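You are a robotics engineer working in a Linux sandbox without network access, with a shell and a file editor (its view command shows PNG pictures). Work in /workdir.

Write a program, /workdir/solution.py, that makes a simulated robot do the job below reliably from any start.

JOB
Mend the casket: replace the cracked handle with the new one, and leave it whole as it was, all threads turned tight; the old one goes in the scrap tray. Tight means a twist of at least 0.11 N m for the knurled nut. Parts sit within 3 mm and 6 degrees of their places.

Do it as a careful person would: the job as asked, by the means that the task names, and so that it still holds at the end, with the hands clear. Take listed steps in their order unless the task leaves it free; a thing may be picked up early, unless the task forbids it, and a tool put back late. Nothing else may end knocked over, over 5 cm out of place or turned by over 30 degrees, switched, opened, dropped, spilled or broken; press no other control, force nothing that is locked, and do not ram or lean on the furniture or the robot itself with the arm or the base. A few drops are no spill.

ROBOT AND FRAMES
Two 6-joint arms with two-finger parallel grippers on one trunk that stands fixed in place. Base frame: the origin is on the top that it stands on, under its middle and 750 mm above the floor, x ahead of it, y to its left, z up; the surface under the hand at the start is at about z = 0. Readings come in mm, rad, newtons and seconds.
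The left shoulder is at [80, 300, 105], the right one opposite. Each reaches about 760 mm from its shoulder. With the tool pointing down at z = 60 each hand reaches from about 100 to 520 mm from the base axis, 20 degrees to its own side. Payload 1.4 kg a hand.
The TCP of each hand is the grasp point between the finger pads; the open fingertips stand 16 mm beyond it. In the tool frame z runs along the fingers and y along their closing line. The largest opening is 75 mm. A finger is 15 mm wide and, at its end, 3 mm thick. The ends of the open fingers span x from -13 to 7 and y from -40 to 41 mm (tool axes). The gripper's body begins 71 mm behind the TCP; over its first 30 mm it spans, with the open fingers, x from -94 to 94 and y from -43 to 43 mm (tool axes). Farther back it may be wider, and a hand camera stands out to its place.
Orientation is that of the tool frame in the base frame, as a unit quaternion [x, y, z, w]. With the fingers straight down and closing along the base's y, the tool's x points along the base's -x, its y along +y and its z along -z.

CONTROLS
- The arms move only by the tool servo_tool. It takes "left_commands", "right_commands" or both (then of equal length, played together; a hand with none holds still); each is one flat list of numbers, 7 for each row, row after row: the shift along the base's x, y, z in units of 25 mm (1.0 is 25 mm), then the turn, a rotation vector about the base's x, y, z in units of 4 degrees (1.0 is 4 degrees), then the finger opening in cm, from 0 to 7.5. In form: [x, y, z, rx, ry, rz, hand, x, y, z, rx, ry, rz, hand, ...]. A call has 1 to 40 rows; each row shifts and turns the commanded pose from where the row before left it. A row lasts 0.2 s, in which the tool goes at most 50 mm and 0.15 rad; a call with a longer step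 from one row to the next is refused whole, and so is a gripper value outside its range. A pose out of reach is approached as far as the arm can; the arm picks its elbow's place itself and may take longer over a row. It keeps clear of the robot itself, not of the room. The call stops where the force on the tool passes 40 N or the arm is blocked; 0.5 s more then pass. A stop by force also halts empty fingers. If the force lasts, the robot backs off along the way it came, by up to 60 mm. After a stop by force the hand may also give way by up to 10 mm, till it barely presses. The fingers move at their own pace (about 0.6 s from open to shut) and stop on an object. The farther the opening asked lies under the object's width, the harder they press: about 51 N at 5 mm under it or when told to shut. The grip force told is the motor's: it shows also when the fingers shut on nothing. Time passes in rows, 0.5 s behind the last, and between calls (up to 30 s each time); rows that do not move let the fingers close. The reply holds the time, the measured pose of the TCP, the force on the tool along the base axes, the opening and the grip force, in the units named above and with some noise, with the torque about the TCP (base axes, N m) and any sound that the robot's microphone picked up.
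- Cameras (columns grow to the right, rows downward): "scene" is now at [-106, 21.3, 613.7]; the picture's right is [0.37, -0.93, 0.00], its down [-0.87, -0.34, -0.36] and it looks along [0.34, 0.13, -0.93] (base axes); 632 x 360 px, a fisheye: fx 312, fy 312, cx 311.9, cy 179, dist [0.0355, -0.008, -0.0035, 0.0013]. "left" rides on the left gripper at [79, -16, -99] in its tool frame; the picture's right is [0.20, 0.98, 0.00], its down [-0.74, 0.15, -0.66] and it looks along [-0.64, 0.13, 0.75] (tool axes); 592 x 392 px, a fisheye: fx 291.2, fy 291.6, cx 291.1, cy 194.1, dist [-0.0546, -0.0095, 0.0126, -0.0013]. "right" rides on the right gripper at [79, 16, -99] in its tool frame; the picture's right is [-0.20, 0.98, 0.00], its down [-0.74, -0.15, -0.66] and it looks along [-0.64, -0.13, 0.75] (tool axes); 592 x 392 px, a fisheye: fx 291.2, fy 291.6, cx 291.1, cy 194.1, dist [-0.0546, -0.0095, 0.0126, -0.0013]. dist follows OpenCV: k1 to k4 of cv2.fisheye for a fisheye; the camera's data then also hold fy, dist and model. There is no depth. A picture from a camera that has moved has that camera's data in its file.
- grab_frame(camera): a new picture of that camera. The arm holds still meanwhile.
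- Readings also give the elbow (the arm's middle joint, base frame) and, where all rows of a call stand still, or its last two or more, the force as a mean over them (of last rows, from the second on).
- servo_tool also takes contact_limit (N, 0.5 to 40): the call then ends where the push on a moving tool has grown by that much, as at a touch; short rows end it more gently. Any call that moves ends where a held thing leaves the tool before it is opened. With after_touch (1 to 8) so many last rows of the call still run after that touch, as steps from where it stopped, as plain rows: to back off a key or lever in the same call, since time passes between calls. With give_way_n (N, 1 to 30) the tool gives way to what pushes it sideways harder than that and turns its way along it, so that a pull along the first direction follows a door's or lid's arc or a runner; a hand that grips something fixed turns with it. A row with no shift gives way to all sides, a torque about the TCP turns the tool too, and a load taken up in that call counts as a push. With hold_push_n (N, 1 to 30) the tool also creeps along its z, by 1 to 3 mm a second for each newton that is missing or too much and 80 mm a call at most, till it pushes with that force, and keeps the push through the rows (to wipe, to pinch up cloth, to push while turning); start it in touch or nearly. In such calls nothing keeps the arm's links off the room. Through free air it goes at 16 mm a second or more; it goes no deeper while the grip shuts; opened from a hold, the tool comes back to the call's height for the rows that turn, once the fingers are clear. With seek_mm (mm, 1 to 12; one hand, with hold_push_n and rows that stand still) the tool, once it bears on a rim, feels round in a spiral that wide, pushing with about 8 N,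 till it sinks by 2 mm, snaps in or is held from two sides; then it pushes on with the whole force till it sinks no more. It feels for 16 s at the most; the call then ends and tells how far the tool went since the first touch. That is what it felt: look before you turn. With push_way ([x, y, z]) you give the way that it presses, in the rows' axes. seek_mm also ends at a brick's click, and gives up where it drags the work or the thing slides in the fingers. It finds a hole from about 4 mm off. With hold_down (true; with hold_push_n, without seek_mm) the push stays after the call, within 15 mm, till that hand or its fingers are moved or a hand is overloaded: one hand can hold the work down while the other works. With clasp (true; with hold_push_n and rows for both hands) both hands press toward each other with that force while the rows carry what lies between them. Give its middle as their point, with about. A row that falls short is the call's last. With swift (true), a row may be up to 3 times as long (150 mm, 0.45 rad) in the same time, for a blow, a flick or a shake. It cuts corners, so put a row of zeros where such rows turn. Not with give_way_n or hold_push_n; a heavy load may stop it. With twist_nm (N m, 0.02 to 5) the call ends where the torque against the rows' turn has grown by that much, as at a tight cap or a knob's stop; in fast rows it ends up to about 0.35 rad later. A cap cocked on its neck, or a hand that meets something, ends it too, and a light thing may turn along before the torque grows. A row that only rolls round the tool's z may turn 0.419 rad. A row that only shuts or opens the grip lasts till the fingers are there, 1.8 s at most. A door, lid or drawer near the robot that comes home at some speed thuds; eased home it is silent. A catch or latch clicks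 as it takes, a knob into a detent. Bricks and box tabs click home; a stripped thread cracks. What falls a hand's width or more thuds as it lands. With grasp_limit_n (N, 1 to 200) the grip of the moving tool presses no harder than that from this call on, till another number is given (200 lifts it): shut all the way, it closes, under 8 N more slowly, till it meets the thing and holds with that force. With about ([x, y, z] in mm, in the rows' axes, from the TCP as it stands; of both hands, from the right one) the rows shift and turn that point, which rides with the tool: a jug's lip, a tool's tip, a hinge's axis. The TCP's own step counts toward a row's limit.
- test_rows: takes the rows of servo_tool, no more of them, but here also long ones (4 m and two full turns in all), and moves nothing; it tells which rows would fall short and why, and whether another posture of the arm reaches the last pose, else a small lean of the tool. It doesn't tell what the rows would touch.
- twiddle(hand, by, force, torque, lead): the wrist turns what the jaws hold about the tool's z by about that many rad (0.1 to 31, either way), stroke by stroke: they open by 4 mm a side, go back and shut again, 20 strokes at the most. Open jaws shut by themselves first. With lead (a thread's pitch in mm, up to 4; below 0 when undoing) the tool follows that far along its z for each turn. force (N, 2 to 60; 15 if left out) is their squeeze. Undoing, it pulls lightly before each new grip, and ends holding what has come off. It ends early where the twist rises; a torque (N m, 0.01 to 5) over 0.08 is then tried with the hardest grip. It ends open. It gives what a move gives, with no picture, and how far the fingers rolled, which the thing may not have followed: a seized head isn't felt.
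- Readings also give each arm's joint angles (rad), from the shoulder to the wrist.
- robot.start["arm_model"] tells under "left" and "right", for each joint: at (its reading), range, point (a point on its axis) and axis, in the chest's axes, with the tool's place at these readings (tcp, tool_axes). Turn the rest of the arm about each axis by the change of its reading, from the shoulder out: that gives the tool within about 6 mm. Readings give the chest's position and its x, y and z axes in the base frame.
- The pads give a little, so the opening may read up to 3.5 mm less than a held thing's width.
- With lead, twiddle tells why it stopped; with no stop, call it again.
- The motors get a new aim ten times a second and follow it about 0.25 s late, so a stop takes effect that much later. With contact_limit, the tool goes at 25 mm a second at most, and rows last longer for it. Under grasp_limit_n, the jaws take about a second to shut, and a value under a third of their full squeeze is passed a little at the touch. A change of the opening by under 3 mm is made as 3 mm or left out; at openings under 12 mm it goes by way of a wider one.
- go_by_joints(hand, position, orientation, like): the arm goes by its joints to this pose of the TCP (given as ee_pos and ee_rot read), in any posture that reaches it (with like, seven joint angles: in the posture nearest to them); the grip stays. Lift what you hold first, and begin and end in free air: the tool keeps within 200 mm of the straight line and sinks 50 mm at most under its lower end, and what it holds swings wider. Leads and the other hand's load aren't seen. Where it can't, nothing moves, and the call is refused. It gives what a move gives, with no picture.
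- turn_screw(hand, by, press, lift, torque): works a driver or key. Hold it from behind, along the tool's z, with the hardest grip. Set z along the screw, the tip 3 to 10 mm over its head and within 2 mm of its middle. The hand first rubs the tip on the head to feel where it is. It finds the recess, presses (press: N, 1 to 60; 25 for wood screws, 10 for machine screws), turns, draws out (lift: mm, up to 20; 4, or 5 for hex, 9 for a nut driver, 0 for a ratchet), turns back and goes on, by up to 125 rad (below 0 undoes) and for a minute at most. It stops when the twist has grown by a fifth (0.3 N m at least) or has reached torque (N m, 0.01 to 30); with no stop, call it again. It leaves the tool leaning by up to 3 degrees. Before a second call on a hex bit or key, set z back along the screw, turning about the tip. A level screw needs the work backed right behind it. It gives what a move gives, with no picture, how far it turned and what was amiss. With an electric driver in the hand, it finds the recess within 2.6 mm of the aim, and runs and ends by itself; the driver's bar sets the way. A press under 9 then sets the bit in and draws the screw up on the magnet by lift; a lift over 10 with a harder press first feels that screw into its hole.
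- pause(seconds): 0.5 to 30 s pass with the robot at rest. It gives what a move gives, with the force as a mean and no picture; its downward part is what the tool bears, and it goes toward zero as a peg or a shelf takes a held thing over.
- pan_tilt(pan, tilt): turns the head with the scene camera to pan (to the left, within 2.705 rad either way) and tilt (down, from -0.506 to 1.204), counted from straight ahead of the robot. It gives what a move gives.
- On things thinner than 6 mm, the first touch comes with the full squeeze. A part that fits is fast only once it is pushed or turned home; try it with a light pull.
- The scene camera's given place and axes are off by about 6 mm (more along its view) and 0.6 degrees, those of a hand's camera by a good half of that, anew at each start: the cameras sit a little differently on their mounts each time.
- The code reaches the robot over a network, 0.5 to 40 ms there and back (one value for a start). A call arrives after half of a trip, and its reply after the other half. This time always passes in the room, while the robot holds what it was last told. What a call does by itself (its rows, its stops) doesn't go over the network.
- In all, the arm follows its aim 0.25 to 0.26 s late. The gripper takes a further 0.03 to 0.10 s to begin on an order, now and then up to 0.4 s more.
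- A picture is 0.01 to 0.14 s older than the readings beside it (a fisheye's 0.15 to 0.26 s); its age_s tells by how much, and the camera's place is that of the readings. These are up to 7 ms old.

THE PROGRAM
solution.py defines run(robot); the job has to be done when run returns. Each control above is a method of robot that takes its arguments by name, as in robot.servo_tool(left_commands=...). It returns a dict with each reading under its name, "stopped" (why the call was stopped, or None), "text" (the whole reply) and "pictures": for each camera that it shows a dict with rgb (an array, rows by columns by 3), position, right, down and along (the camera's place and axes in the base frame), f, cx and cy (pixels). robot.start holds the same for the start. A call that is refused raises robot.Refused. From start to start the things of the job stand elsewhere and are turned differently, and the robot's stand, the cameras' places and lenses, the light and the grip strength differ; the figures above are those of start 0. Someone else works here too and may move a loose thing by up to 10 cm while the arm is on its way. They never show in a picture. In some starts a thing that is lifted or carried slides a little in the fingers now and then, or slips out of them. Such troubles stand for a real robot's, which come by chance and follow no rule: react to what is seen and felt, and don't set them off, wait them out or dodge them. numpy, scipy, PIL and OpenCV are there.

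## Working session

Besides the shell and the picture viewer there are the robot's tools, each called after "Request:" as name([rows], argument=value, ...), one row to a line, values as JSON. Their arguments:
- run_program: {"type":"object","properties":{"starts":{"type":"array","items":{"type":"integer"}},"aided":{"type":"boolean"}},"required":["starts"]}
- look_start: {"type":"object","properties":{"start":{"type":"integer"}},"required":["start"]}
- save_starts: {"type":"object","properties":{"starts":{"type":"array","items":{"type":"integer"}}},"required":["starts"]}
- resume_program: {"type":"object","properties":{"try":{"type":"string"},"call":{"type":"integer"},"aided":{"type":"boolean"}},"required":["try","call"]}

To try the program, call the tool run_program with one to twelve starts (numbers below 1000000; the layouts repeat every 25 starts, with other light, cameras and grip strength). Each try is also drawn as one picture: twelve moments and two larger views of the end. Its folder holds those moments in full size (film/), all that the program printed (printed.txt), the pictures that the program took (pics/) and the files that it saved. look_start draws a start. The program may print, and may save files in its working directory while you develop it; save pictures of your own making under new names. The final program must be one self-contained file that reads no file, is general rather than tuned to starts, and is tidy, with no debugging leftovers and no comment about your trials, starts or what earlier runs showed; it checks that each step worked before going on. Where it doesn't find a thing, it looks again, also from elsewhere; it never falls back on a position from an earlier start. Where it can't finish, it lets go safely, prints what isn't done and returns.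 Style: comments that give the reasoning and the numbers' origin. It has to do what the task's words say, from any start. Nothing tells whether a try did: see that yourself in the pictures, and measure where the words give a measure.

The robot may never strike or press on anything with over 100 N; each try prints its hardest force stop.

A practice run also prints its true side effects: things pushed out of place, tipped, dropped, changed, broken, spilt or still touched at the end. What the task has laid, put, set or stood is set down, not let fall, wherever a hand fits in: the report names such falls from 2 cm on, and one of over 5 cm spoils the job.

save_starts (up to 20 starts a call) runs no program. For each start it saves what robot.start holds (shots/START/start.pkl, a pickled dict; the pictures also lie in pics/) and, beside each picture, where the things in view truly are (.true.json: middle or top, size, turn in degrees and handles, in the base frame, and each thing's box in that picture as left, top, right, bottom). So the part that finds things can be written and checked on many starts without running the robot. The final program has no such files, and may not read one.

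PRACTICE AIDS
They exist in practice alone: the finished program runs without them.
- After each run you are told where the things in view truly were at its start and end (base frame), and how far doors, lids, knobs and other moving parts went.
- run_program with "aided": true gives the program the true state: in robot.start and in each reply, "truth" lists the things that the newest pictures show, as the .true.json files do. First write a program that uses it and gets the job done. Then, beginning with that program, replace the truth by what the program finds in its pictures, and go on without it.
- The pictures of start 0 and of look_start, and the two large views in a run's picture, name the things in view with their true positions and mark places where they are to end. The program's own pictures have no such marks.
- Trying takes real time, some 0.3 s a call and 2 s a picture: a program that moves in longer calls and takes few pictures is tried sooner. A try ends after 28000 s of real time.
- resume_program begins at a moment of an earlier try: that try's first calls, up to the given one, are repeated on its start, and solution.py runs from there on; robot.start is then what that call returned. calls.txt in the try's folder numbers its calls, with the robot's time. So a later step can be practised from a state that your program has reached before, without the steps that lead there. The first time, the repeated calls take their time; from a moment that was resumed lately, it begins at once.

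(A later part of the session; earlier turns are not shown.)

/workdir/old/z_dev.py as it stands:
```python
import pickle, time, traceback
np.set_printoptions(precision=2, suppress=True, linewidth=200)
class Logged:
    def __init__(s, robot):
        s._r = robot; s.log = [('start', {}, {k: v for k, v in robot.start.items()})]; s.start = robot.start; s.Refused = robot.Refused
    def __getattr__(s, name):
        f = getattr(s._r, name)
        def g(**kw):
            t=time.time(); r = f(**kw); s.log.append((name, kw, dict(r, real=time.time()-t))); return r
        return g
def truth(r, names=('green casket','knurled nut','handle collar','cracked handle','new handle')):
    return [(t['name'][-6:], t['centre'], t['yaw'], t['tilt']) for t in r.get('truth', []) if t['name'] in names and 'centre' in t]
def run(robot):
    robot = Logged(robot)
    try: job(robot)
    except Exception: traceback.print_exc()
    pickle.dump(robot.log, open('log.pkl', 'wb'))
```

```bash
cd /workdir && for s in 3 7 20; do echo == $s; grep -v "settle\|^  File\|^    [a-z]*[.(]\|~~" runs/011_start$s/dev.txt | sed 's/pinch//; s/cask//; s/True, //' | cut -c1-175 | awk 'NR>5' | grep -v "stroke [1-9]" | head -60; done
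```

```text
== 3
== step 0 done at call 11
    sweep 0.0 -2.7717909239721594 0.8282090760278387
14 t23 over (454, 95, 11, 8)  [ 77.6  -2.5 113.4] w 38.2 F [ 1.5 -4.   1.9] Mz -0.02  [164.0, 38.0, 42.0] -115.0 0 col[80 -1 71]-115/0 nut[80 -1 81]-115/0
17 t31 over (638, 184, 10, 2)  [ 81.3   0.1 109. ] w 38.2 F [ 3.2 -3.2  2.6] Mz 0.08  [164.0, 38.0, 42.0] -115.0 0 col[80 -1 71]-115/0 nut[80 -1 81]-115/0
21 t40 stroke 0 None   [81.8  0.8 81.3] w 23.8 F [ 3.4 -4.   0.7] Mz -0.02  [164.0, 38.0, 42.0] -115.0 0 col[80 -1 71]-115/0 nut[80 -1 82]89/0
23 t42 turned (522, 89, 13, 2)  [80.5  0.1 82.8] w 23.8 F [ 2.3 -4.   0.2] Mz -0.06  [164.0, 38.0, 42.0] -115.0 0 col[80 -1 71]-115/0 nut[80 -1 82]91/0
29 t75 turned (511, 67, 17, 1)  [78.8  0.6 82.4] w 24.1 F [ 1.1 -3.3  0.7] Mz -0.02  [164.0, 39.0, 42.0] -114.0 0 col[80 -3 71]-114/0 nut[80 -3 84]-165/0
35 t110 turned (513, 66, 14, 3)  [79.   0.4 85.7] w 23.8 F [ 2.1 -5.1  0.3] Mz -0.09  [164.0, 40.0, 42.0] -114.0 0 col[80 -2 71]-114/0 nut[80 -2 87]-63/0
40 t135 free (649, 170, 6, 1)  [80.6  1.5 87.8] w 24.1 F [-3.3  1.9 -0.4] Mz -0.03  [164.0, 41.0, 42.0] -114.0 0 col[80 -2 71]-114/0 nut[80 -2 88]92/1
43 t138 lifted nut (672, 174, 7, 2)  [79.7  0.3 94.7] w 24.1 F [-1.1  0.  -3.3] Mz -0.03  [164.0, 41.0, 42.0] -114.0 0 col[80 -2 71]-114/0 nut[79 -2 95]92/0
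46 t141 above (492, 133, 2, 9)  [53.8 41.7 73. ] w 24.1 F [1.1 0.9 2.1] Mz -0.03  [164.0, 41.0, 42.0] -114.0 0 nut[53 39 73]92/1
50 t144 put (460, 133, 6, 5)  [53.3 42.6 67.3] w 37.1 F [ 1.2 -0.4  2. ] Mz 0.06  [164.0, 41.0, 42.0] -114.0 0 nut[52 40 69]91/0
== step 1 done at call 51
54 t148 over (585, 176, 5, 3)  [ 78.4   0.5 111.6] w 37.1 F [-3.6  3.4 -2.4] Mz 0.04  [164.0, 41.0, 42.0] -114.0 0 col[80 -2 71]-114/0 nut[52 40 69]91/0
62 t156 at collar (608, 219, 3, 1)  [80.8 -0.8 73.8] w 37.1 F [-2.2  2.  -1. ] Mz -0.04  [164.0, 41.0, 42.0] -114.0 0 col[80 -2 71]-114/0 nut[52 40 69]91/0
65 t158 shut (611, 216, 6, 1)  [80.7 -0.6 73.9] w 25.9 F [-2.7  0.8  0.3] Mz -0.03  [164.0, 41.0, 42.0] -114.0 0 col[81 -1 71]-111/0 nut[52 40 69]91/0
68 t161 lifted collar (571, 188, 12, 3)  [80.8 -0.  94. ] w 25.9 F [-0.2  1.1 -2.5] Mz 0.02  [164.0, 41.0, 42.0] -114.0 0 col[81 -1 91]-111/0 nut[52 40 69]91/0
71 t165 above (531, 162, 27, 3)  [ 52.3 -37.3  71.5] w 25.9 F [0.9 0.8 1.8] Mz -0.06  [164.0, 41.0, 42.0] -114.0 0 col[ 52 -39  69]-112/1
75 t168 put (530, 162, 29, 2)  [ 51.8 -37.8  66.7] w 36.7 F [ 1.4 -0.2  2.5] Mz -0.04  [164.0, 41.0, 42.0] -114.0 0 col[ 52 -39  66]-111/0
== step 2 done at call 76
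    sweep 0.0 -3.185051612987231 0.41494838701276704
79 t175 over (616, 187, 2, 3)  [-79.1   2.2 105.9] w 36.7 F [ 2.7 -4.9  0.9] Mz 0.0  [164.0, 41.0, 42.0] -114.0 0 col[-80  -2  71]-114/0 nut[-80  -2  81]-114/0
82 t177 over (603, 181, 5, 6)  [-79.7   1.7 109.4] w 36.7 F [-1.3  0.9 -2.5] Mz 0.04  [164.0, 41.0, 42.0] -114.0 0 col[-80  -2  71]-114/0 nut[-80  -2  81]-114/0
85 t186 over (624, 204, 24, 2)  [-75.7   1.3 107.1] w 36.7 F [ 1.  -5.3  2.6] Mz 0.03  [164.0, 41.0, 42.0] -114.0 0 col[-80  -2  71]-114/0 nut[-80  -2  81]-114/0
88 t188 over (626, 202, 32, 0)  [-78.4   0.9 109.6] w 36.7 F [ 0.6 -0.6 -2.6] Mz 0.07  [164.0, 41.0, 42.0] -114.0 0 col[-80  -2  71]-114/0 nut[-80  -2  81]-114/0
94 t198 stroke 0 None   [-77.6   0.5  79.3] w 23.8 F [-0.5 -4.8  1.1] Mz -0.04  [164.0, 41.0, 42.0] -114.0 0 col[-80  -2  71]-114/0 nut[-80  -2  82]93/0
96 t199 turned (636, 217, 2, 1)  [-79.7  -0.1  81.3] w 23.8 F [ 0.5 -4.7  1.3] Mz -0.05  [164.0, 41.0, 42.0] -114.0 0 col[-80  -2  71]-114/0 nut[-80  -2  82]94/0
102 t233 turned (600, 208, 3, 2)  [-81.7   1.9  80.4] w 24.1 F [-0.1 -5.1  0.3] Mz -0.05  [164.0, 42.0, 42.0] -114.0 0 col[-79  -1  71]43/0 nut[-80  -2  84]-9/0
108 t268 turned (631, 216, 2, 2)  [-82.1   2.2  83.4] w 24.1 F [ 0.2 -6.1  0. ] Mz -0.06  [164.0, 43.0, 42.0] -114.0 0 col[-80   0  71]43/0 nut[-81  -1  86]86/0
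113 t292 free (564, 114, 17, 4)  [-79.1   0.6  85.9] w 24.1 F [-3.3  7.3  0.8] Mz -0.03  [163.0, 43.0, 42.0] -115.0 0 col[-78  -2  71]42/0 nut[-79  -3  87]-134/0
116 t294 lifted nut (573, 118, 15, 22)  [-78.9   0.6  86.2] w 24.1 F [ 0.8  1.5 -7.2] Mz 0.04  [164.0, 44.0, 44.0] -114.0 1 col[-80   0  74]42/1 nut[-80   0  90]-135/1
119 t298 above (False, 15, 8, 293, 11)  [-57.9  29.8  82. ] w 24.1 F [ 2.5 -4.8 11.5] Mz -0.1  [158.0, 71.0, 42.0] -123.0 0 col[-79  -1  71]34/0 nut[-80  -2  87]-132/0
123 t302 put (False, 11, 8, 276, 6)  [-51.4  36.6  73.4] w 37.1 F [1.8 0.5 4.8] Mz -0.05  [158.0, 71.0, 42.0] -123.0 0 col[-79  -1  71]34/0 nut[-80  -2  87]-133/0
== step 3 done at call 124
127 t306 over (False, 29, 11, 296, 94)  [-77.6   0.5 112.7] w 37.1 F [-2.   7.5 -2.3] Mz -0.05  [158.0, 71.0, 42.0] -123.0 0 col[-79  -1  71]34/0 nut[-80  -2  87]-133/0
135 t314 at collar (332, 37, 111, 767)  [-88.6 -18.1  91.9] w 37.1 F [ 1.6  1.4 -1.4] Mz -0.03  [158.0, 72.0, 42.0] -123.0 0 
138 t317 shut (313, 33, 19, 396)  [-90.6 -16.4  93.5] w 0.0 F [-0.5 -0.4 -0.7] Mz -0.04  [158.0, 72.0, 42.0] -123.0 0 
141 t320 lifted collar (131, 46, 60, 180)  [-81.    0.3 113.5] w 0.0 F [-0.4  6.9 -2.9] Mz 0.02  [158.0, 72.0, 42.0] -123.0 0 col[-80  -2  71]34/0 nut[-80  -2  87]-133/0
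144 t324 above (421, 73, 70, 306)  [-45.4 -41.2  90.4] w 0.0 F [-0.3 -3.6  2.5] Mz 0.02  [158.0, 72.0, 42.0] -123.0 0 
148 t327 put (443, 37, 107, 307)  [-49.4 -40.4  80.7] w 37.1 F [ 1.1 -2.   2.1] Mz 0.01  [158.0, 72.0, 42.0] -123.0 0 
== step 4 done at call 149
    plan -1.9808031521332774 8.326672684688674e-17 0.0 0
152 t332 over (267, 29, 20, 127)  [  5.5   6.6 110.1] w 37.1 F [ 2.  -4.7  1.7] Mz 0.06  [158.0, 72.0, 42.0] -123.0 0 cra[ 1 -2 80]-123/0
155 t334 over (267, 30, 13, 44)  [ -0.9   0.4 115.5] w 37.1 F [ 0.  -1.9 -0.9] Mz -0.04  [158.0, 72.0, 42.0] -123.0 0 cra[ 1 -2 80]-123/0
162 t341 old handle (428, 9, 30, 211)  [ 8.6  0.8 87.5] w 18.4 F [-0.7 -1.4  1.7] Mz -0.11  [158.0, 72.0, 42.0] -123.0 0 cra[ 1 -3 80]-122/1
165 t344 old lifted (437, 0, 47, 198)  [  4.4   1.3 106. ] w 18.0 F [ 0.7 -0.9 -8.6] Mz 0.06  [159.0, 72.0, 42.0] -123.0 0 cra[ -5  -1 101]-123/13
    None 0.24957947432994843
Traceback (most recent call last):
TypeError: 'NoneType' object is not subscriptable
real 296.25095534324646 cpu 10.084191283
== 7
== step 0 done at call 11
    sweep 0.0 -2.1667332171144564 1.4332667828855414
14 t22 over (479, 116, 17, 2)  [ 79.7   2.5 111.5] w 38.0 F [ 4.  -2.   2.6] Mz -0.01  [332.0, 116.0, 42.0] -84.0 0 col[80 -1 71]-84/0 nut[80 -1 81]-84/0
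17 t30 over (597, 176, 9, 1)  [ 81.7   0.5 109.4] w 38.0 F [ 3.3 -2.   1.3] Mz 0.04  [332.0, 116.0, 42.0] -84.0 0 col[80 -1 71]-84/0 nut[80 -1 81]-84/0
24 t42 stroke 0 None   [81.2 -0.7 81.9] w 23.7 F [ 2.9 -2.   0.7] Mz -0.07  [332.0, 116.0, 42.0] -84.0 0 col[80 -1 71]-84/0 nut[80 -1 82]121/0
26 t43 turned (529, 90, 20, 1)  [80.  -0.  82.1] w 23.7 F [ 2.2 -1.4  1.4] Mz -0.08  [332.0, 116.0, 42.0] -84.0 0 col[80 -1 71]-84/0 nut[80 -1 82]123/0
32 t77 turned (511, 67, 16, 0)  [80.4 -0.1 83.4] w 24.2 F [ 3.5 -2.8  2.6] Mz -0.08  [332.0, 116.0, 42.0] -84.0 0 col[80  0 71]-84/0 nut[80 -1 84]-133/0
38 t112 turned (520, 78, 19, 0)  [79.5  0.1 85.5] w 23.9 F [ 3.8 -2.5  0.5] Mz -0.11  [332.0, 117.0, 42.0] -84.0 0 col[79 -1 71]-84/0 nut[79 -1 87]-28/0
43 t138 free (628, 168, 12, 1)  [79.7 -0.1 89.5] w 24.2 F [-3.7  1.  -1.8] Mz -0.06  [332.0, 117.0, 42.0] -84.0 0 col[79 -1 71]-84/0 nut[79 -1 90]130/0
46 t140 lifted nut (618, 161, 14, 5)  [80.1 -0.6 95.6] w 24.2 F [-0.4  1.  -2.7] Mz -0.03  [332.0, 117.0, 42.0] -84.0 0 col[79 -1 71]-84/0 nut[80 -2 96]130/0
49 t143 above (525, 131, 7, 1)  [51.  42.  71.2] w 24.2 F [0.5 0.6 0.6] Mz 0.0  [332.0, 117.0, 42.0] -84.0 0 nut[51 41 72]130/1
53 t146 put (507, 135, 14, 2)  [51.8 40.5 66.9] w 37.2 F [ 4.2 -3.   1. ] Mz 0.05  [332.0, 117.0, 42.0] -84.0 0 nut[50 39 69]129/0
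== step 1 done at call 54
57 t150 over (567, 168, 13, 1)  [ 80.6  -1.7 113.2] w 37.2 F [-5.7  0.3 -3.6] Mz 0.07  [332.0, 117.0, 42.0] -84.0 0 col[79 -1 71]-84/0
65 t158 at collar (565, 211, 29, 1)  [80.5  0.5 71.8] w 37.2 F [ 2.3 -0.1  1.2] Mz -0.05  [332.0, 117.0, 42.0] -84.0 0 col[80 -1 71]-84/0
68 t161 shut (587, 197, 18, 1)  [80.9  0.8 71.8] w 25.7 F [1.3 0.4 0.9] Mz -0.03  [332.0, 117.0, 42.0] -84.0 0 col[79 -1 71]-84/0
71 t163 lifted collar (585, 183, 9, 1)  [79.5 -1.8 90.9] w 25.7 F [-0.7  0.2 -3. ] Mz 0.06  [332.0, 117.0, 42.0] -84.0 0 col[78 -4 90]-84/0
74 t167 above (584, 173, 25, 1)  [ 49.7 -39.   71.2] w 25.7 F [0.2 0.3 1.9] Mz -0.02  [332.0, 117.0, 42.0] -84.0 0 col[ 49 -41  70]-84/0
78 t170 put (587, 198, 19, 4)  [ 48.1 -37.2  66.9] w 36.7 F [ 0.7 -1.9  5.6] Mz 0.02  [332.0, 117.0, 42.0] -84.0 0 col[ 49 -41  66]-84/0
== step 2 done at call 79
    sweep 0.0 -2.53850729603918 1.061492703960818
82 t177 over (578, 177, 0, 2)  [-78.6  -0.8 105.3] w 36.7 F [ 6.  -2.9  3.2] Mz -0.08  [332.0, 117.0, 42.0] -84.0 0 col[-81  -2  71]-84/0 nut[-81  -2  81]-84/0
85 t179 over (582, 177, 4, 1)  [-79.4   0.1 106.2] w 36.7 F [ 5.  -3.5  0.8] Mz -0.04  [332.0, 117.0, 42.0] -84.0 0 col[-81  -2  71]-84/0 nut[-81  -2  81]-84/0
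88 t181 over (560, 181, 4, 1)  [-80.2   0.7 107.9] w 36.7 F [ 0.   0.3 -3.4] Mz 0.05  [332.0, 117.0, 42.0] -84.0 0 col[-81  -2  71]-84/0 nut[-81  -2  81]-84/0
91 t190 over (648, 197, 39, 0)  [-81.    1.7 106.4] w 36.7 F [ 4.6 -4.4  2.4] Mz 0.07  [332.0, 117.0, 42.0] -84.0 0 col[-81  -2  71]-84/0 nut[-81  -2  81]-84/0
94 t191 over (635, 186, 40, 4)  [-79.6   1.5 106.2] w 36.7 F [ 3.7 -5.8  2.7] Mz -0.08  [332.0, 117.0, 42.0] -84.0 0 col[-81  -2  71]-84/0 nut[-81  -2  81]-84/0
97 t193 over (642, 194, 29, 2)  [-80.3  -3.  109.4] w 36.7 F [-0.8  0.4 -3.2] Mz 0.09  [332.0, 117.0, 42.0] -84.0 0 col[-81  -2  71]-84/0 nut[-81  -2  81]-84/0
102 t203 stroke 0 None   [-81.9   1.7  82.1] w 24.2 F [ 3.5 -4.8  2.3] Mz -0.05  [332.0, 117.0, 42.0] -84.0 0 col[-81  -2  71]-84/0 nut[-81  -2  82]120/0
104 t204 turned (591, 202, 7, 1)  [-81.6   1.3  82.8] w 24.2 F [ 1.8 -3.7  0.6] Mz -0.07  [332.0, 117.0, 42.0] -84.0 0 col[-81  -2  71]-84/0 nut[-81  -2  82]121/0
110 t238 turned (594, 201, 6, 0)  [-81.    0.8  81.5] w 23.9 F [ 2.5 -3.1  1.4] Mz -0.07  [332.0, 116.0, 42.0] -84.0 0 col[-79  -2  71]113/0 nut[-80  -2  84]6/0
116 t272 turned (628, 219, 2, 1)  [-79.9   0.   82.3] w 23.7 F [ 3.5 -3.6  0.5] Mz -0.07  [331.0, 116.0, 42.0] -84.0 0 col[-80  -1  71]-109/0 nut[-81  -2  86]103/0
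121 t297 free (642, 158, 27, 2)  [-81.4  -1.2  85. ] w 24.2 F [-6.6  6.4 -0.3] Mz -0.06  [331.0, 116.0, 42.0] -84.0 0 col[-81  -1  71]-110/0 nut[-81  -1  87]-99/0
124 t300 lifted nut (648, 154, 25, 10)  [-81.2  -1.2  85.2] w 24.2 F [-6.5  7.8 -9.9] Mz -0.05  [331.0, 116.0, 43.0] -84.0 0 col[-80  -1  72]-110/0 nut[-80  -1  89]-99/0
127 t304 above (False, 46, 25, 267, 34)  [-66.2  35.2  82.2] w 23.9 F [ 0.1 -2.3  8.8] Mz -0.04  [308.0, 127.0, 42.0] -95.0 0 col[-79   0  71]-120/0 nut[-80  -1  87]-97/0
131 t308 put (False, 47, 21, 233, 23)  [-57.8  35.5  73.6] w 36.9 F [-0.3 -1.3  5. ] Mz 0.03  [308.0, 127.0, 42.0] -95.0 0 col[-79   0  71]-120/0 nut[-80  -1  87]-95/0
== step 3 done at call 132
135 t312 over (False, 36, 23, 267, 94)  [-82.1   0.  112.8] w 36.9 F [-6.8  5.2 -3.7] Mz 0.05  [308.0, 127.0, 42.0] -95.0 0 col[-79  -1  71]-120/0 nut[-80  -1  87]-95/0
142 t318 at collar (False, 0, 0, 434, 0)  [-78.9   0.7  74.2] w 36.9 F [-2.7  2.4 -2.4] Mz 0.03  [308.0, 127.0, 42.0] -95.0 0 col[-79  -1  71]-120/0 nut[-80  -1  87]-95/0
145 t322 shut (False, 0, 0, 383, 0)  [-78.6   0.8  75.3] w 0.0 F [-3.4  2.4 -1.8] Mz 0.07  [308.0, 127.0, 42.0] -95.0 0 col[-79  -1  71]-120/0 nut[-80  -1  87]-95/0
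148 t325 lifted collar (False, 33, 22, 299, 28)  [-80.5  -0.7  96.7] w 0.0 F [-5.   4.5 -4.3] Mz -0.01  [308.0, 127.0, 42.0] -95.0 0 col[-79  -1  71]-120/0 nut[-80  -1  87]-95
151 t328 above (False, 18, 14, 408, 14)  [-48.  -40.4  72.8] w 0.0 F [ 4.  -3.3  2.7] Mz 0.01  [308.0, 127.0, 42.0] -95.0 0 
155 t332 put (False, 12, 8, 384, 9)  [-50.5 -38.   68.3] w 36.9 F [ 4.2 -2.4  1.2] Mz -0.04  [308.0, 127.0, 42.0] -95.0 0 
== step 4 done at call 156
    plan -1.4494927979904713 0.06981317007977333 0.0 0
159 t336 over (False, 57, 22, 158, 223)  [ -0.5   4.4 112.4] w 36.9 F [ 5.2 -2.9  2.4] Mz 0.02  [308.0, 127.0, 42.0] -95.0 0 cra[ 1  0 80]-95/0
162 t338 over (False, 58, 20, 139, 191)  [  0.7   1.9 112.7] w 36.9 F [-0.7 -0.3 -1. ] Mz -0.05  [308.0, 127.0, 42.0] -95.0 0 cra[ 1  0 80]-95/0
171 t347 old handle (False, 32, 0, 124, 136)  [ 1.2 18.6 97. ] w 0.0 F [-2.3 -3.7 14.3] Mz 0.0  [308.0, 127.0, 42.0] -95.0 0 cra[ 1 -1 80]-95/0
174 t350 old lifted (False, 53, 14, 102, 176)  [ -1.7  -0.3 119.5] w 0.0 F [-4.7  2.9 -3.3] Mz 0.04  [308.0, 127.0, 42.0] -95.0 0 cra[ 1 -1 80]-95/0
    [255.32 431.95   0.  ] 0.714180052280426
    tray [255.49 427.15   0.02] 0.009805627824839246 0.8775510204081632
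    tray (array([255.51, 426.86,   0.02]), np.float64(-1.5797008206106473), np.float64(0.9166666666666666))
181 t358 in tray   [310.3  42.3  28.3] w 0.0 F [ 0.9 -1.2  2.6] Mz 0.02  [308.0, 127.0, 42.0] -95.0 0 
== step 5 done at call 185
    plan -1.7453292519943295 -1.4494927979904713 0.0 0
Traceback (most recent call last):
<run_path>.Trouble: [164. 308. 125.] is out of reach
real 288.75852632522583 cpu 11.287434835
== 20
== step 0 done at call 11
    sweep 0.0 -2.4912314000368365 1.1087685999631613
14 t22 over (527, 102, 12, 6)  [ 78.3   3.8 114.9] w 37.9 F [ 3.1 -1.8  2.2] Mz -0.08  [231.0, 79.0, 42.0] -88.0 0 col[80 -1 71]-88/0 nut[80 -1 81]-88/0
17 t24 over (503, 101, 12, 3)  [ 81.4   0.9 112.5] w 37.9 F [0.2 0.  2.1] Mz -0.06  [231.0, 79.0, 42.0] -88.0 0 col[80 -1 71]-88/0 nut[80 -1 81]-88/0
20 t33 over (655, 205, 10, 2)  [ 80.6  -1.8 109.4] w 37.9 F [ 2.  -1.9  1.2] Mz 0.06  [231.0, 79.0, 42.0] -88.0 0 col[80 -1 71]-88/0 nut[80 -1 81]-88/0
23 t41 stroke 0 None   [82.9 -1.  81. ] w 23.5 F [ 3.3 -0.9  0.9] Mz -0.1  [231.0, 79.0, 42.0] -88.0 0 col[80 -1 71]-88/0 nut[80 -1 82]107/0
25 t42 turned (565, 77, 22, 1)  [81.5 -0.9 82.5] w 23.5 F [ 2.8 -1.1  1.2] Mz -0.11  [231.0, 79.0, 42.0] -88.0 0 col[80 -1 71]-88/0 nut[80 -1 82]108/0
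31 t76 turned (560, 64, 18, 1)  [79.6  0.3 83.4] w 24.0 F [ 3.2 -3.6  0.5] Mz -0.07  [231.0, 79.0, 42.0] -88.0 0 col[80 -1 71]-88/0 nut[80 -1 84]-151/0
37 t111 turned (564, 69, 21, 1)  [79.   0.5 85.6] w 24.0 F [ 2.7 -3.2 -0.2] Mz -0.09  [231.0, 79.0, 42.0] -88.0 0 col[80 -1 71]-88/0 nut[80 -1 87]-50/0
42 t136 free (646, 190, 5, 3)  [81.2  0.9 88.2] w 24.0 F [-4.   2.2 -2.3] Mz -0.04  [231.0, 79.0, 42.0] -88.0 0 col[80 -2 71]-88/0 nut[80 -2 88]105/0
45 t139 lifted nut (640, 186, 4, 4)  [79.1 -1.5 95.6] w 24.0 F [-0.4  0.8 -4. ] Mz 0.06  [231.0, 79.0, 42.0] -88.0 0 col[80 -2 71]-88/0 nut[78 -5 95]105/1
48 t142 above (529, 142, 5, 5)  [53.1 42.  72.5] w 24.0 F [0.4 0.3 0.9] Mz -0.05  [231.0, 79.0, 42.0] -88.0 0 nut[52 39 72]104/1
52 t146 put (517, 140, 1, 7)  [52.2 42.2 68. ] w 37.2 F [-0.1 -0.1  1.8] Mz -0.06  [231.0, 79.0, 42.0] -88.0 0 nut[52 39 69]104/0
== step 1 done at call 53
56 t149 over (613, 180, 8, 3)  [ 80.2  -0.8 109. ] w 37.2 F [-1.9  1.  -1.8] Mz 0.11  [231.0, 79.0, 42.0] -88.0 0 col[80 -2 71]-88/0
62 t155 at collar (614, 203, 0, 1)  [80.4 -0.7 73.4] w 37.2 F [-1.3  3.4 -0.5] Mz 0.02  [231.0, 79.0, 42.0] -88.0 0 col[80 -2 71]-88/0
65 t158 shut (616, 214, 9, 2)  [80.4 -0.7 73.6] w 25.7 F [-1.9  2.3  0.7] Mz -0.05  [231.0, 79.0, 42.0] -88.0 0 col[81 -2 71]-87/1
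68 t160 lifted collar (633, 186, 5, 1)  [79.9 -0.1 93.4] w 25.7 F [ 0.5  1.  -3.3] Mz -0.1  [231.0, 79.0, 42.0] -88.0 0 col[80 -2 91]-87/0
71 t164 above (637, 181, 18, 3)  [ 53.2 -39.4  72.3] w 25.7 F [-0.8 -0.9  2.5] Mz 0.06  [231.0, 79.0, 42.0] -88.0 0 col[ 54 -41  70]-87/1
75 t167 put (624, 187, 23, 7)  [ 52.9 -39.2  66.8] w 36.5 F [0.9 1.  3.6] Mz -0.01  [231.0, 79.0, 42.0] -88.0 0 col[ 54 -41  66]-87/0
== step 2 done at call 76
    sweep 0.0 -2.8338388849536127 0.7661611150463854
79 t173 over (614, 194, 3, 3)  [-80.6   1.9 108.4] w 36.5 F [-3.5  5.4 -2.7] Mz -0.06  [231.0, 79.0, 42.0] -88.0 0 col[-80  -2  71]-88/0 nut[-80  -2  81]-88/0
82 t175 over (614, 193, 8, 5)  [-81.    1.3 109.1] w 36.5 F [-1.1  0.5 -2.4] Mz -0.09  [231.0, 79.0, 42.0] -88.0 0 col[-80  -2  71]-88/0 nut[-80  -2  81]-88/0
85 t184 over (617, 151, 15, 1)  [-76.7   0.  107.4] w 36.5 F [ 2.3 -5.2  1.5] Mz 0.08  [231.0, 79.0, 42.0] -88.0 0 col[-80  -2  71]-88/0 nut[-80  -2  81]-88/0
88 t186 over (605, 155, 18, 1)  [-78.4   2.2 110.3] w 36.5 F [ 1.1 -0.8 -1.7] Mz -0.01  [231.0, 79.0, 42.0] -88.0 0 col[-80  -2  71]-88/0 nut[-80  -2  81]-88/0
95 t198 stroke 0 None   [-79.5   0.1  81.4] w 23.8 F [ 2.8 -6.1  2. ] Mz -0.1  [231.0, 79.0, 42.0] -88.0 0 col[-80  -2  71]-88/0 nut[-80  -2  82]116/0
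97 t199 turned (634, 222, 9, 1)  [-80.5   0.8  83.3] w 23.8 F [ 2.2 -4.6  1.7] Mz -0.06  [231.0, 79.0, 42.0] -88.0 0 col[-80  -2  71]-88/0 nut[-80  -2  82]117/0
103 t234 turned (646, 232, 3, 2)  [-81.4   1.7  80.3] w 24.0 F [ 1.  -3.8 -0.3] Mz -0.05  [232.0, 79.0, 42.0] -87.0 0 col[-81  -1  71]-72/0 nut[-80  -1  84]19/0
109 t269 turned (625, 224, 4, 3)  [-80.8   1.1  82.4] w 23.8 F [ 3.8 -6.   0. ] Mz -0.09  [233.0, 79.0, 42.0] -87.0 0 col[-81  -2  71]-72/0 nut[-80  -2  86]116/0
114 t295 free (599, 100, 18, 2)  [-78.7   0.7  85.3] w 24.2 F [-6.   5.3  0.3] Mz -0.08  [234.0, 79.0, 42.0] -87.0 0 col[-81  -2  71]-71/0 nut[-80  -2  87]-89/0
117 t298 lifted nut (616, 115, 24, 8)  [-78.4   0.5  85.8] w 24.2 F [-4.4  7.6 -9. ] Mz -0.06  [235.0, 79.0, 43.0] -86.0 1 col[-80  -1  73]-71/1 nut[-79  -1  89]-88/1
120 t301 above (False, 50, 23, 262, 18)  [-53.7  39.2  77.5] w 24.2 F [ 1.1 -1.9  3.1] Mz -0.07  [216.0, 89.0, 42.0] -95.0 0 col[-80  -2  71]-79/0 nut[-67   8  82]-88/1
124 t305 put (303, 47, 40, 562)  [-60.5  22.2  83.5] w 37.0 F [ 0.6 -1.2  7.2] Mz -0.04  [216.0, 89.0, 42.0] -95.0 0 col[-80  -2  71]-78/0 nut[-58  41  69]-116/180
== step 3 done at call 125
128 t308 over (377, 58, 12, 339)  [-81.6  -6.6 114.3] w 37.2 F [-4.   6.7 -3.6] Mz -0.04  [216.0, 89.0, 42.0] -95.0 0 col[-80  -2  71]-78/0
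131 t310 over (False, 46, 11, 292, 8)  [-82.4   0.5 113.6] w 37.2 F [0.8 0.1 2.7] Mz 0.07  [216.0, 89.0, 42.0] -95.0 0 col[-80  -2  71]-78/0
139 t318 at collar (339, 48, 79, 118)  [-76.8  -0.3  76.9] w 37.2 F [ 1.  -1.1 10.4] Mz -0.05  [216.0, 89.0, 42.0] -95.0 0 col[-80  -2  71]-79/1
142 t321 shut (357, 53, 50, 60)  [-79.7   2.   76.5] w 25.4 F [-0.2  1.5 10.5] Mz -0.05  [216.0, 89.0, 42.0] -95.0 0 col[-79  -2  71]-78/0
145 t324 lifted collar (False, 106, 11, 79, 32)  [-81.9  -2.   98.9] w 25.4 F [-2.7  6.2 -2.1] Mz -0.02  [216.0, 89.0, 42.0] -95.0 0 col[-83  -6  92]-78/1
148 t327 above (438, 90, 17, 120)  [-46.8 -42.   69.1] w 25.4 F [-0.1 -1.7  0.9] Mz 0.08  [216.0, 89.0, 42.0] -95.0 0 col[-45 -41  67]-79/1
152 t331 put (523, 87, 15, 109)  [-47.7 -43.1  68.8] w 37.4 F [ 3.9 -4.9  2.3] Mz 0.05  [216.0, 89.0, 42.0] -95.0 0 col[-44 -42  66]-80/0
== step 4 done at call 153
    plan -1.4967003082543946 -1.1102230246251565e-16 0.0 0
156 t335 over (343, 33, 16, 74)  [  4.2   0.1 110.4] w 37.4 F [ 2.9 -4.2  2.1] Mz 0.06  [216.0, 89.0, 42.0] -95.0 0 cra[ 1 -2 80]-95/0
159 t337 over (350, 39, 11, 34)  [  1.9  -0.6 112. ] w 37.4 F [ 0.3  1.2 -2.8] Mz 0.02  [216.0, 89.0, 42.0] -95.0 0 cra[ 1 -2 80]-95/0
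165 t343 old handle (406, 0, 22, 127)  [ 5.5 -1.  88.9] w 18.2 F [-0.6  0.8  1.3] Mz -0.01  [216.0, 89.0, 42.0] -95.0 0 cra[ 1 -3 80]-95/1
168 t346 old lifted (366, 0, 32, 60)  [  1.3  -1.4 117. ] w 18.2 F [ 0.   0.2 -3.1] Mz 0.03  [216.0, 89.0, 42.0] -95.0 0 cra[ -5  -3 108]-96/2
    None 0.3991278111934662
Traceback (most recent call last):
TypeError: 'NoneType' object is not subscriptable
real 292.03130769729614 cpu 10.747492234
```

```bash
cd /workdir && ls && cat build.sh && wc -l src/* && cat src/a_base.py
```

```text
an1.py
an10.py
an11.py
an12.py
an13.py
an14.py
an15.py
an2.py
an3.py
an4.py
an5.py
an6.py
an7.py
an8.py
an9.py
build.sh
cal0.pkl
dev.py
fing.pkl
fing2.pkl
kin.py
mont.py
old
pics
runs
shots
solution.py
src
start0
vis0.py
#!/bin/bash
# usage: build.sh [last step] [resume state file]
cd /workdir; cat src/[a-h]_*.py src/z_dev.py > solution.py
echo "LAST = ${1:-99}" >> solution.py
if [ -n "$2" ]; then echo "RESUME = '/workdir/$2'" >> solution.py; else echo "RESUME = None" >> solution.py; fi
python3 -m py_compile solution.py && rm -rf __pycache__; date
  226 src/a_base.py
  194 src/b_arm.py
  220 src/c_vis.py
  324 src/d_job.py
   49 src/z_dev.py
 1013 total
import cv2
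import numpy as np
from scipy.spatial.transform import Rotation

LID = 62.0                    # height of the lid's top
STITCH = (104.0, 52.0, 7.0)   # half sides and corner radius of the seam round the lid
STUD_X, STUD_TOP = 80.0, 84.0
TAB = 5.0                     # thickness of a handle's ends
PINCH = 11.0                  # things are held this far beyond the TCP, 5 mm short of the fingertips
UP = np.array([0.0, 0.0, 1.0])


class Trouble(Exception):
    """A step did not work and could not be put right."""


# ---------------------------------------------------------------- geometry

def spin(axis, angle):
    """Rotation matrix about a unit axis."""
    x, y, z = axis
    cross = np.array([[0, -z, y], [z, 0, -x], [-y, x, 0]])
    return np.eye(3) + np.sin(angle) * cross + (1 - np.cos(angle)) * cross @ cross


def rotvec(matrix):
    return Rotation.from_matrix(matrix).as_rotvec()


def turned(vector):
    return Rotation.from_rotvec(vector).as_matrix()


def wrap(angle):
    return (angle + np.pi) % (2 * np.pi) - np.pi


def tool_axes(yaw, lean=0.0, tilt=0.0):
    """Fingers down and the camera facing along yaw; the tips lean that way and tilt to the left of it."""
    return spin(UP, yaw) @ spin((0, 1, 0), -lean) @ spin((1, 0, 0), tilt) @ np.diag([-1.0, 1.0, -1.0])


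def place(frame, points):
    """Points of a thing that lies at frame = (x, y, yaw), in the base frame."""
    return np.asarray(points, float) @ spin(UP, frame[2]).T + [frame[0], frame[1], 0]


def local(frame, points):
    """The inverse of place."""
    return (np.asarray(points, float) - [frame[0], frame[1], 0]) @ spin(UP, frame[2])


def box_distance(xy, a, b, r=0.0):
    """Signed distance from the rounded rectangle with half sides a and b."""
    d = np.abs(xy[..., :2]) - [a - r, b - r]
    return np.linalg.norm(np.maximum(d, 0), axis=-1) + np.minimum(d.max(-1), 0) - r


def circle(radius, z, count, x=0.0):
    """Points and tangents of a level circle, anticlockwise."""
    angle = (np.arange(count) + 0.5) * 2 * np.pi / count
    c, s = np.cos(angle), np.sin(angle)
    return np.c_[x + radius * c, radius * s, 0 * c + z], np.c_[-s, c, 0 * c]


def polyline(corners, z, step):
    """Points and tangents along level straight edges, keeping half a step off the corners."""
    points, tangents = [], []
    corners = np.c_[corners, np.full(len(corners), z)]
    for a, b in zip(corners, corners[1:]):
        count = max(round(np.linalg.norm(b - a) / step), 1)
        points += [a + (b - a) * (k + 0.5) / count for k in range(count)]
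        tangents += [(b - a) / np.linalg.norm(b - a)] * count
    return np.array(points), np.array(tangents)


def rectangle(a, b, z, step):
    return polyline([(a, -b), (a, b), (-a, b), (-a, -b), (a, -b)], z, step)


def join(*outlines):
    return tuple(np.vstack(each) for each in zip(*outlines))


# ---------------------------------------------------------------- pictures

class View:
    """One fisheye picture, with the pose that its camera is believed to have."""

    def __init__(self, picture):
        self.rgb = picture["rgb"].astype(np.float32)
        self.focal = np.array([picture["f"], picture["fy"]])
        self.centre = np.array([picture["cx"], picture["cy"]])
        self.dist = np.array(picture["dist"])
        self.pos = np.array(picture["position"], float)
        axes = np.array([picture["right"], picture["down"], picture["along"]]).T
        self.axes = Rotation.from_matrix(axes).as_matrix()
        # Hue as log(red / green) and log(green / blue): free of shade, and of the colour cast once the
        # grey bench is taken as neutral.
        logs = np.log(cv2.GaussianBlur(self.rgb, (0, 0), 0.7) + 6)
        hue = logs[..., :2] - logs[..., 1:]
        grey = (np.abs(hue).max(2) < 0.17) & (self.rgb[..., 1] > 70)
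        self.red, self.yellow = np.moveaxis(hue - (np.median(hue[grey], 0) if grey.any() else 0), 2, 0)
        self.light = logs[..., 1] - (np.median(logs[..., 1][grey]) if grey.any() else 4.8)

    def share(self, colour):
        """How surely each pixel has the colour, 0 to 1. Ramps end short of the things' own hues."""
        def ramp(value, low, high):
            return np.clip((value - low) / (high - low), 0, 1).astype(np.float32)

        red, yellow = self.red, self.yellow
        if colour == "green":     # the casket: -0.15 to -0.29, 0.13
            return ramp(yellow - red, 0.1, 0.22) * ramp(red, -0.02, -0.08)
        if colour == "tan":       # the new handle: 0.40, 0.55
            return ramp(np.minimum(red / 0.4, yellow / 0.55), 0.15, 0.85)
        if colour == "red":       # the tray: 0.8, 0.1
            return ramp(red - yellow, 0.1, 0.6)
        if colour == "brass":     # the nuts: 0.2, over 0.6
            return ramp(yellow - np.abs(red), 0.2, 0.45) * ramp(red, -0.08, 0.02)
        # the cracked handle: 0.19, 0.18 and half as bright as the bench
        return ramp(np.minimum(red, yellow), 0.04, 0.12) * ramp(red, 0.5, 0.35) * ramp(self.light, -0.15, -0.4)

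    def stretch(self, angle):
        return np.polyval([*self.dist[::-1], 1.0], angle * angle)

    def pixels(self, points):
        p = (np.asarray(points, float) - self.pos) @ self.axes
        radius = np.hypot(p[..., 0], p[..., 1]) + 1e-9
        angle = np.minimum(np.arctan2(radius, p[..., 2]), 1.4)   # the lens formula folds over farther out
        return p[..., :2] * (angle * self.stretch(angle) / radius)[..., None] * self.focal + self.centre

    def rays(self, pixels):
        """Unit rays in the camera's own axes."""
        m = (np.asarray(pixels, float) - self.centre) / self.focal
        radius = np.hypot(m[..., 0], m[..., 1]) + 1e-9
        angle = radius
        for _ in range(8):
            angle = radius / self.stretch(angle)
        return np.concatenate([m * (np.sin(angle) / radius)[..., None], np.cos(angle)[..., None]], -1)

    def hit(self, rays, z):
        """Where the rays meet the level plane at height z (far away if they don't)."""
        d = rays @ self.axes.T
        return self.pos + d * ((z - self.pos[2]) / np.minimum(d[..., 2], -1e-3))[..., None]


def sample(image, pixels):
    """Interpolated values of an image at an array of pixels; zero outside it."""
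    shape = pixels.shape[:-1]
    flat = pixels.reshape(-1, 2).astype(np.float32)
    grid = np.resize(flat, (len(flat) // 256 + 1, 256, 2))
    values = cv2.remap(image, grid[..., 0], grid[..., 1], cv2.INTER_LINEAR)
    return values.reshape(-1, *image.shape[2:])[:len(flat)].reshape(shape + image.shape[2:])


def peak(profiles, offsets):
    """Offset and height of each row's highest value, refined by a parabola."""
    rows = np.arange(len(profiles))
    i = np.clip(profiles.argmax(1), 1, len(offsets) - 2)
    a, b, c = (profiles[rows, i + k] for k in (-1, 0, 1))
    shift = np.clip(0.5 * (a - c) / np.minimum(a - 2 * b + c, -1e-6), -1, 1)
    return offsets[i] + shift * (offsets[1] - offsets[0]), b


def robust_fit(residuals, mean, cov, start, scale, rounds=3):
    """Gauss-Newton with Cauchy weights and a Gaussian prior; gives the estimate and its covariance."""
    info = np.linalg.inv(cov)
    steps = 1e-3 * np.sqrt(np.diag(cov))
    x = np.array(start, float)
    for _ in range(rounds):
        r = residuals(x)
        jac = np.array([(residuals(x + h * e) - r) / h for h, e in zip(steps, np.eye(len(x)))]).T
        weight = 1 / (scale ** 2 + r ** 2)
        total = jac.T @ (weight[:, None] * jac) + info
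        x -= np.linalg.solve(total, jac.T @ (weight * r) + info @ (x - mean))
    return x, np.linalg.inv(total)


def search(view, image, inside, outside, centre, span, yaws, cell=3.0):
    """Tries a shape at every place within span of centre: the image is to be 1 at the inside points
    and 0 at the outside ones. Gives the best frame (x, y, yaw) and its score, 1 at most."""
    points = np.vstack([inside, outside])
    weights = np.r_[np.full(len(inside), 1 / len(inside)), np.full(len(outside), -1 / max(len(outside), 1))]
    rim = int(np.linalg.norm(points[:, :2], axis=1).max() / cell) + 1
    nx, ny = (2 * (np.ones(2) * span // cell) + 1).astype(int)
    grid = np.mgrid[-rim:nx + rim, -rim:ny + rim].transpose(1, 2, 0) - [nx // 2, ny // 2]
    grid = grid * cell + centre[:2]
    maps = {z: sample(image, view.pixels(np.dstack([grid, np.full(grid.shape[:2], z)]))) for z in set(points[:, 2])}
    best = (None, -1.0)
    for yaw in yaws:
        score = np.zeros((nx, ny), np.float32)
        cells = np.round(place((0, 0, yaw), points)[:, :2] / cell).astype(int) + rim
        for (i, j), z, weight in zip(cells, points[:, 2], weights):
            score += np.float32(weight) * maps[z][i:i + nx, j:j + ny]
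        i, j = np.unravel_index(score.argmax(), score.shape)
        if score[i, j] > best[1]:
            best = (np.r_[grid[i + rim, j + rim], yaw], float(score[i, j]))
    return best


def fit_outline(view, image, outline, start, spread, reaches, floor):
    """Moves outline(x) -> (points, tangents) onto the image's edges; x is expected within spread of start.

    A plain image is to fall outward across the outline; in a colour image any edge counts. Gives x and,
    for each point, whether an edge steeper than floor lies on it.
    """
    x = np.array(start, float)
    for reach in reaches:
        points, tangents = outline(x)
        edge = view.pixels(points)
        along = view.pixels(points + 0.01 * tangents) - edge
        normal = along[:, ::-1] * [-1, 1] / (np.linalg.norm(along, axis=1)[:, None] + 1e-12)
        offsets = np.arange(-reach, reach + 0.1, 0.5)
        slopes = np.gradient(sample(image, edge[:, None] + offsets[:, None] * normal[:, None]), 0.5, axis=1)
        shift, slope = peak(-slopes if image.ndim == 2 else np.linalg.norm(slopes, axis=2), offsets)
        within = (edge > reach + 1).all(1) & (edge < np.array(image.shape[1::-1]) - reach - 2).all(1)
        good = within & (slope > floor) & (np.abs(shift) < reach - 0.25)
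        seen = edge + shift[:, None] * normal

        def residuals(x):
            return ((seen - view.pixels(outline(x)[0])) * normal).sum(1) * good

        x, _ = robust_fit(residuals, np.array(start, float), np.diag(spread) ** 2, x, reach / 8)
    return x, good & (np.abs(residuals(x)) < 0.8)
```

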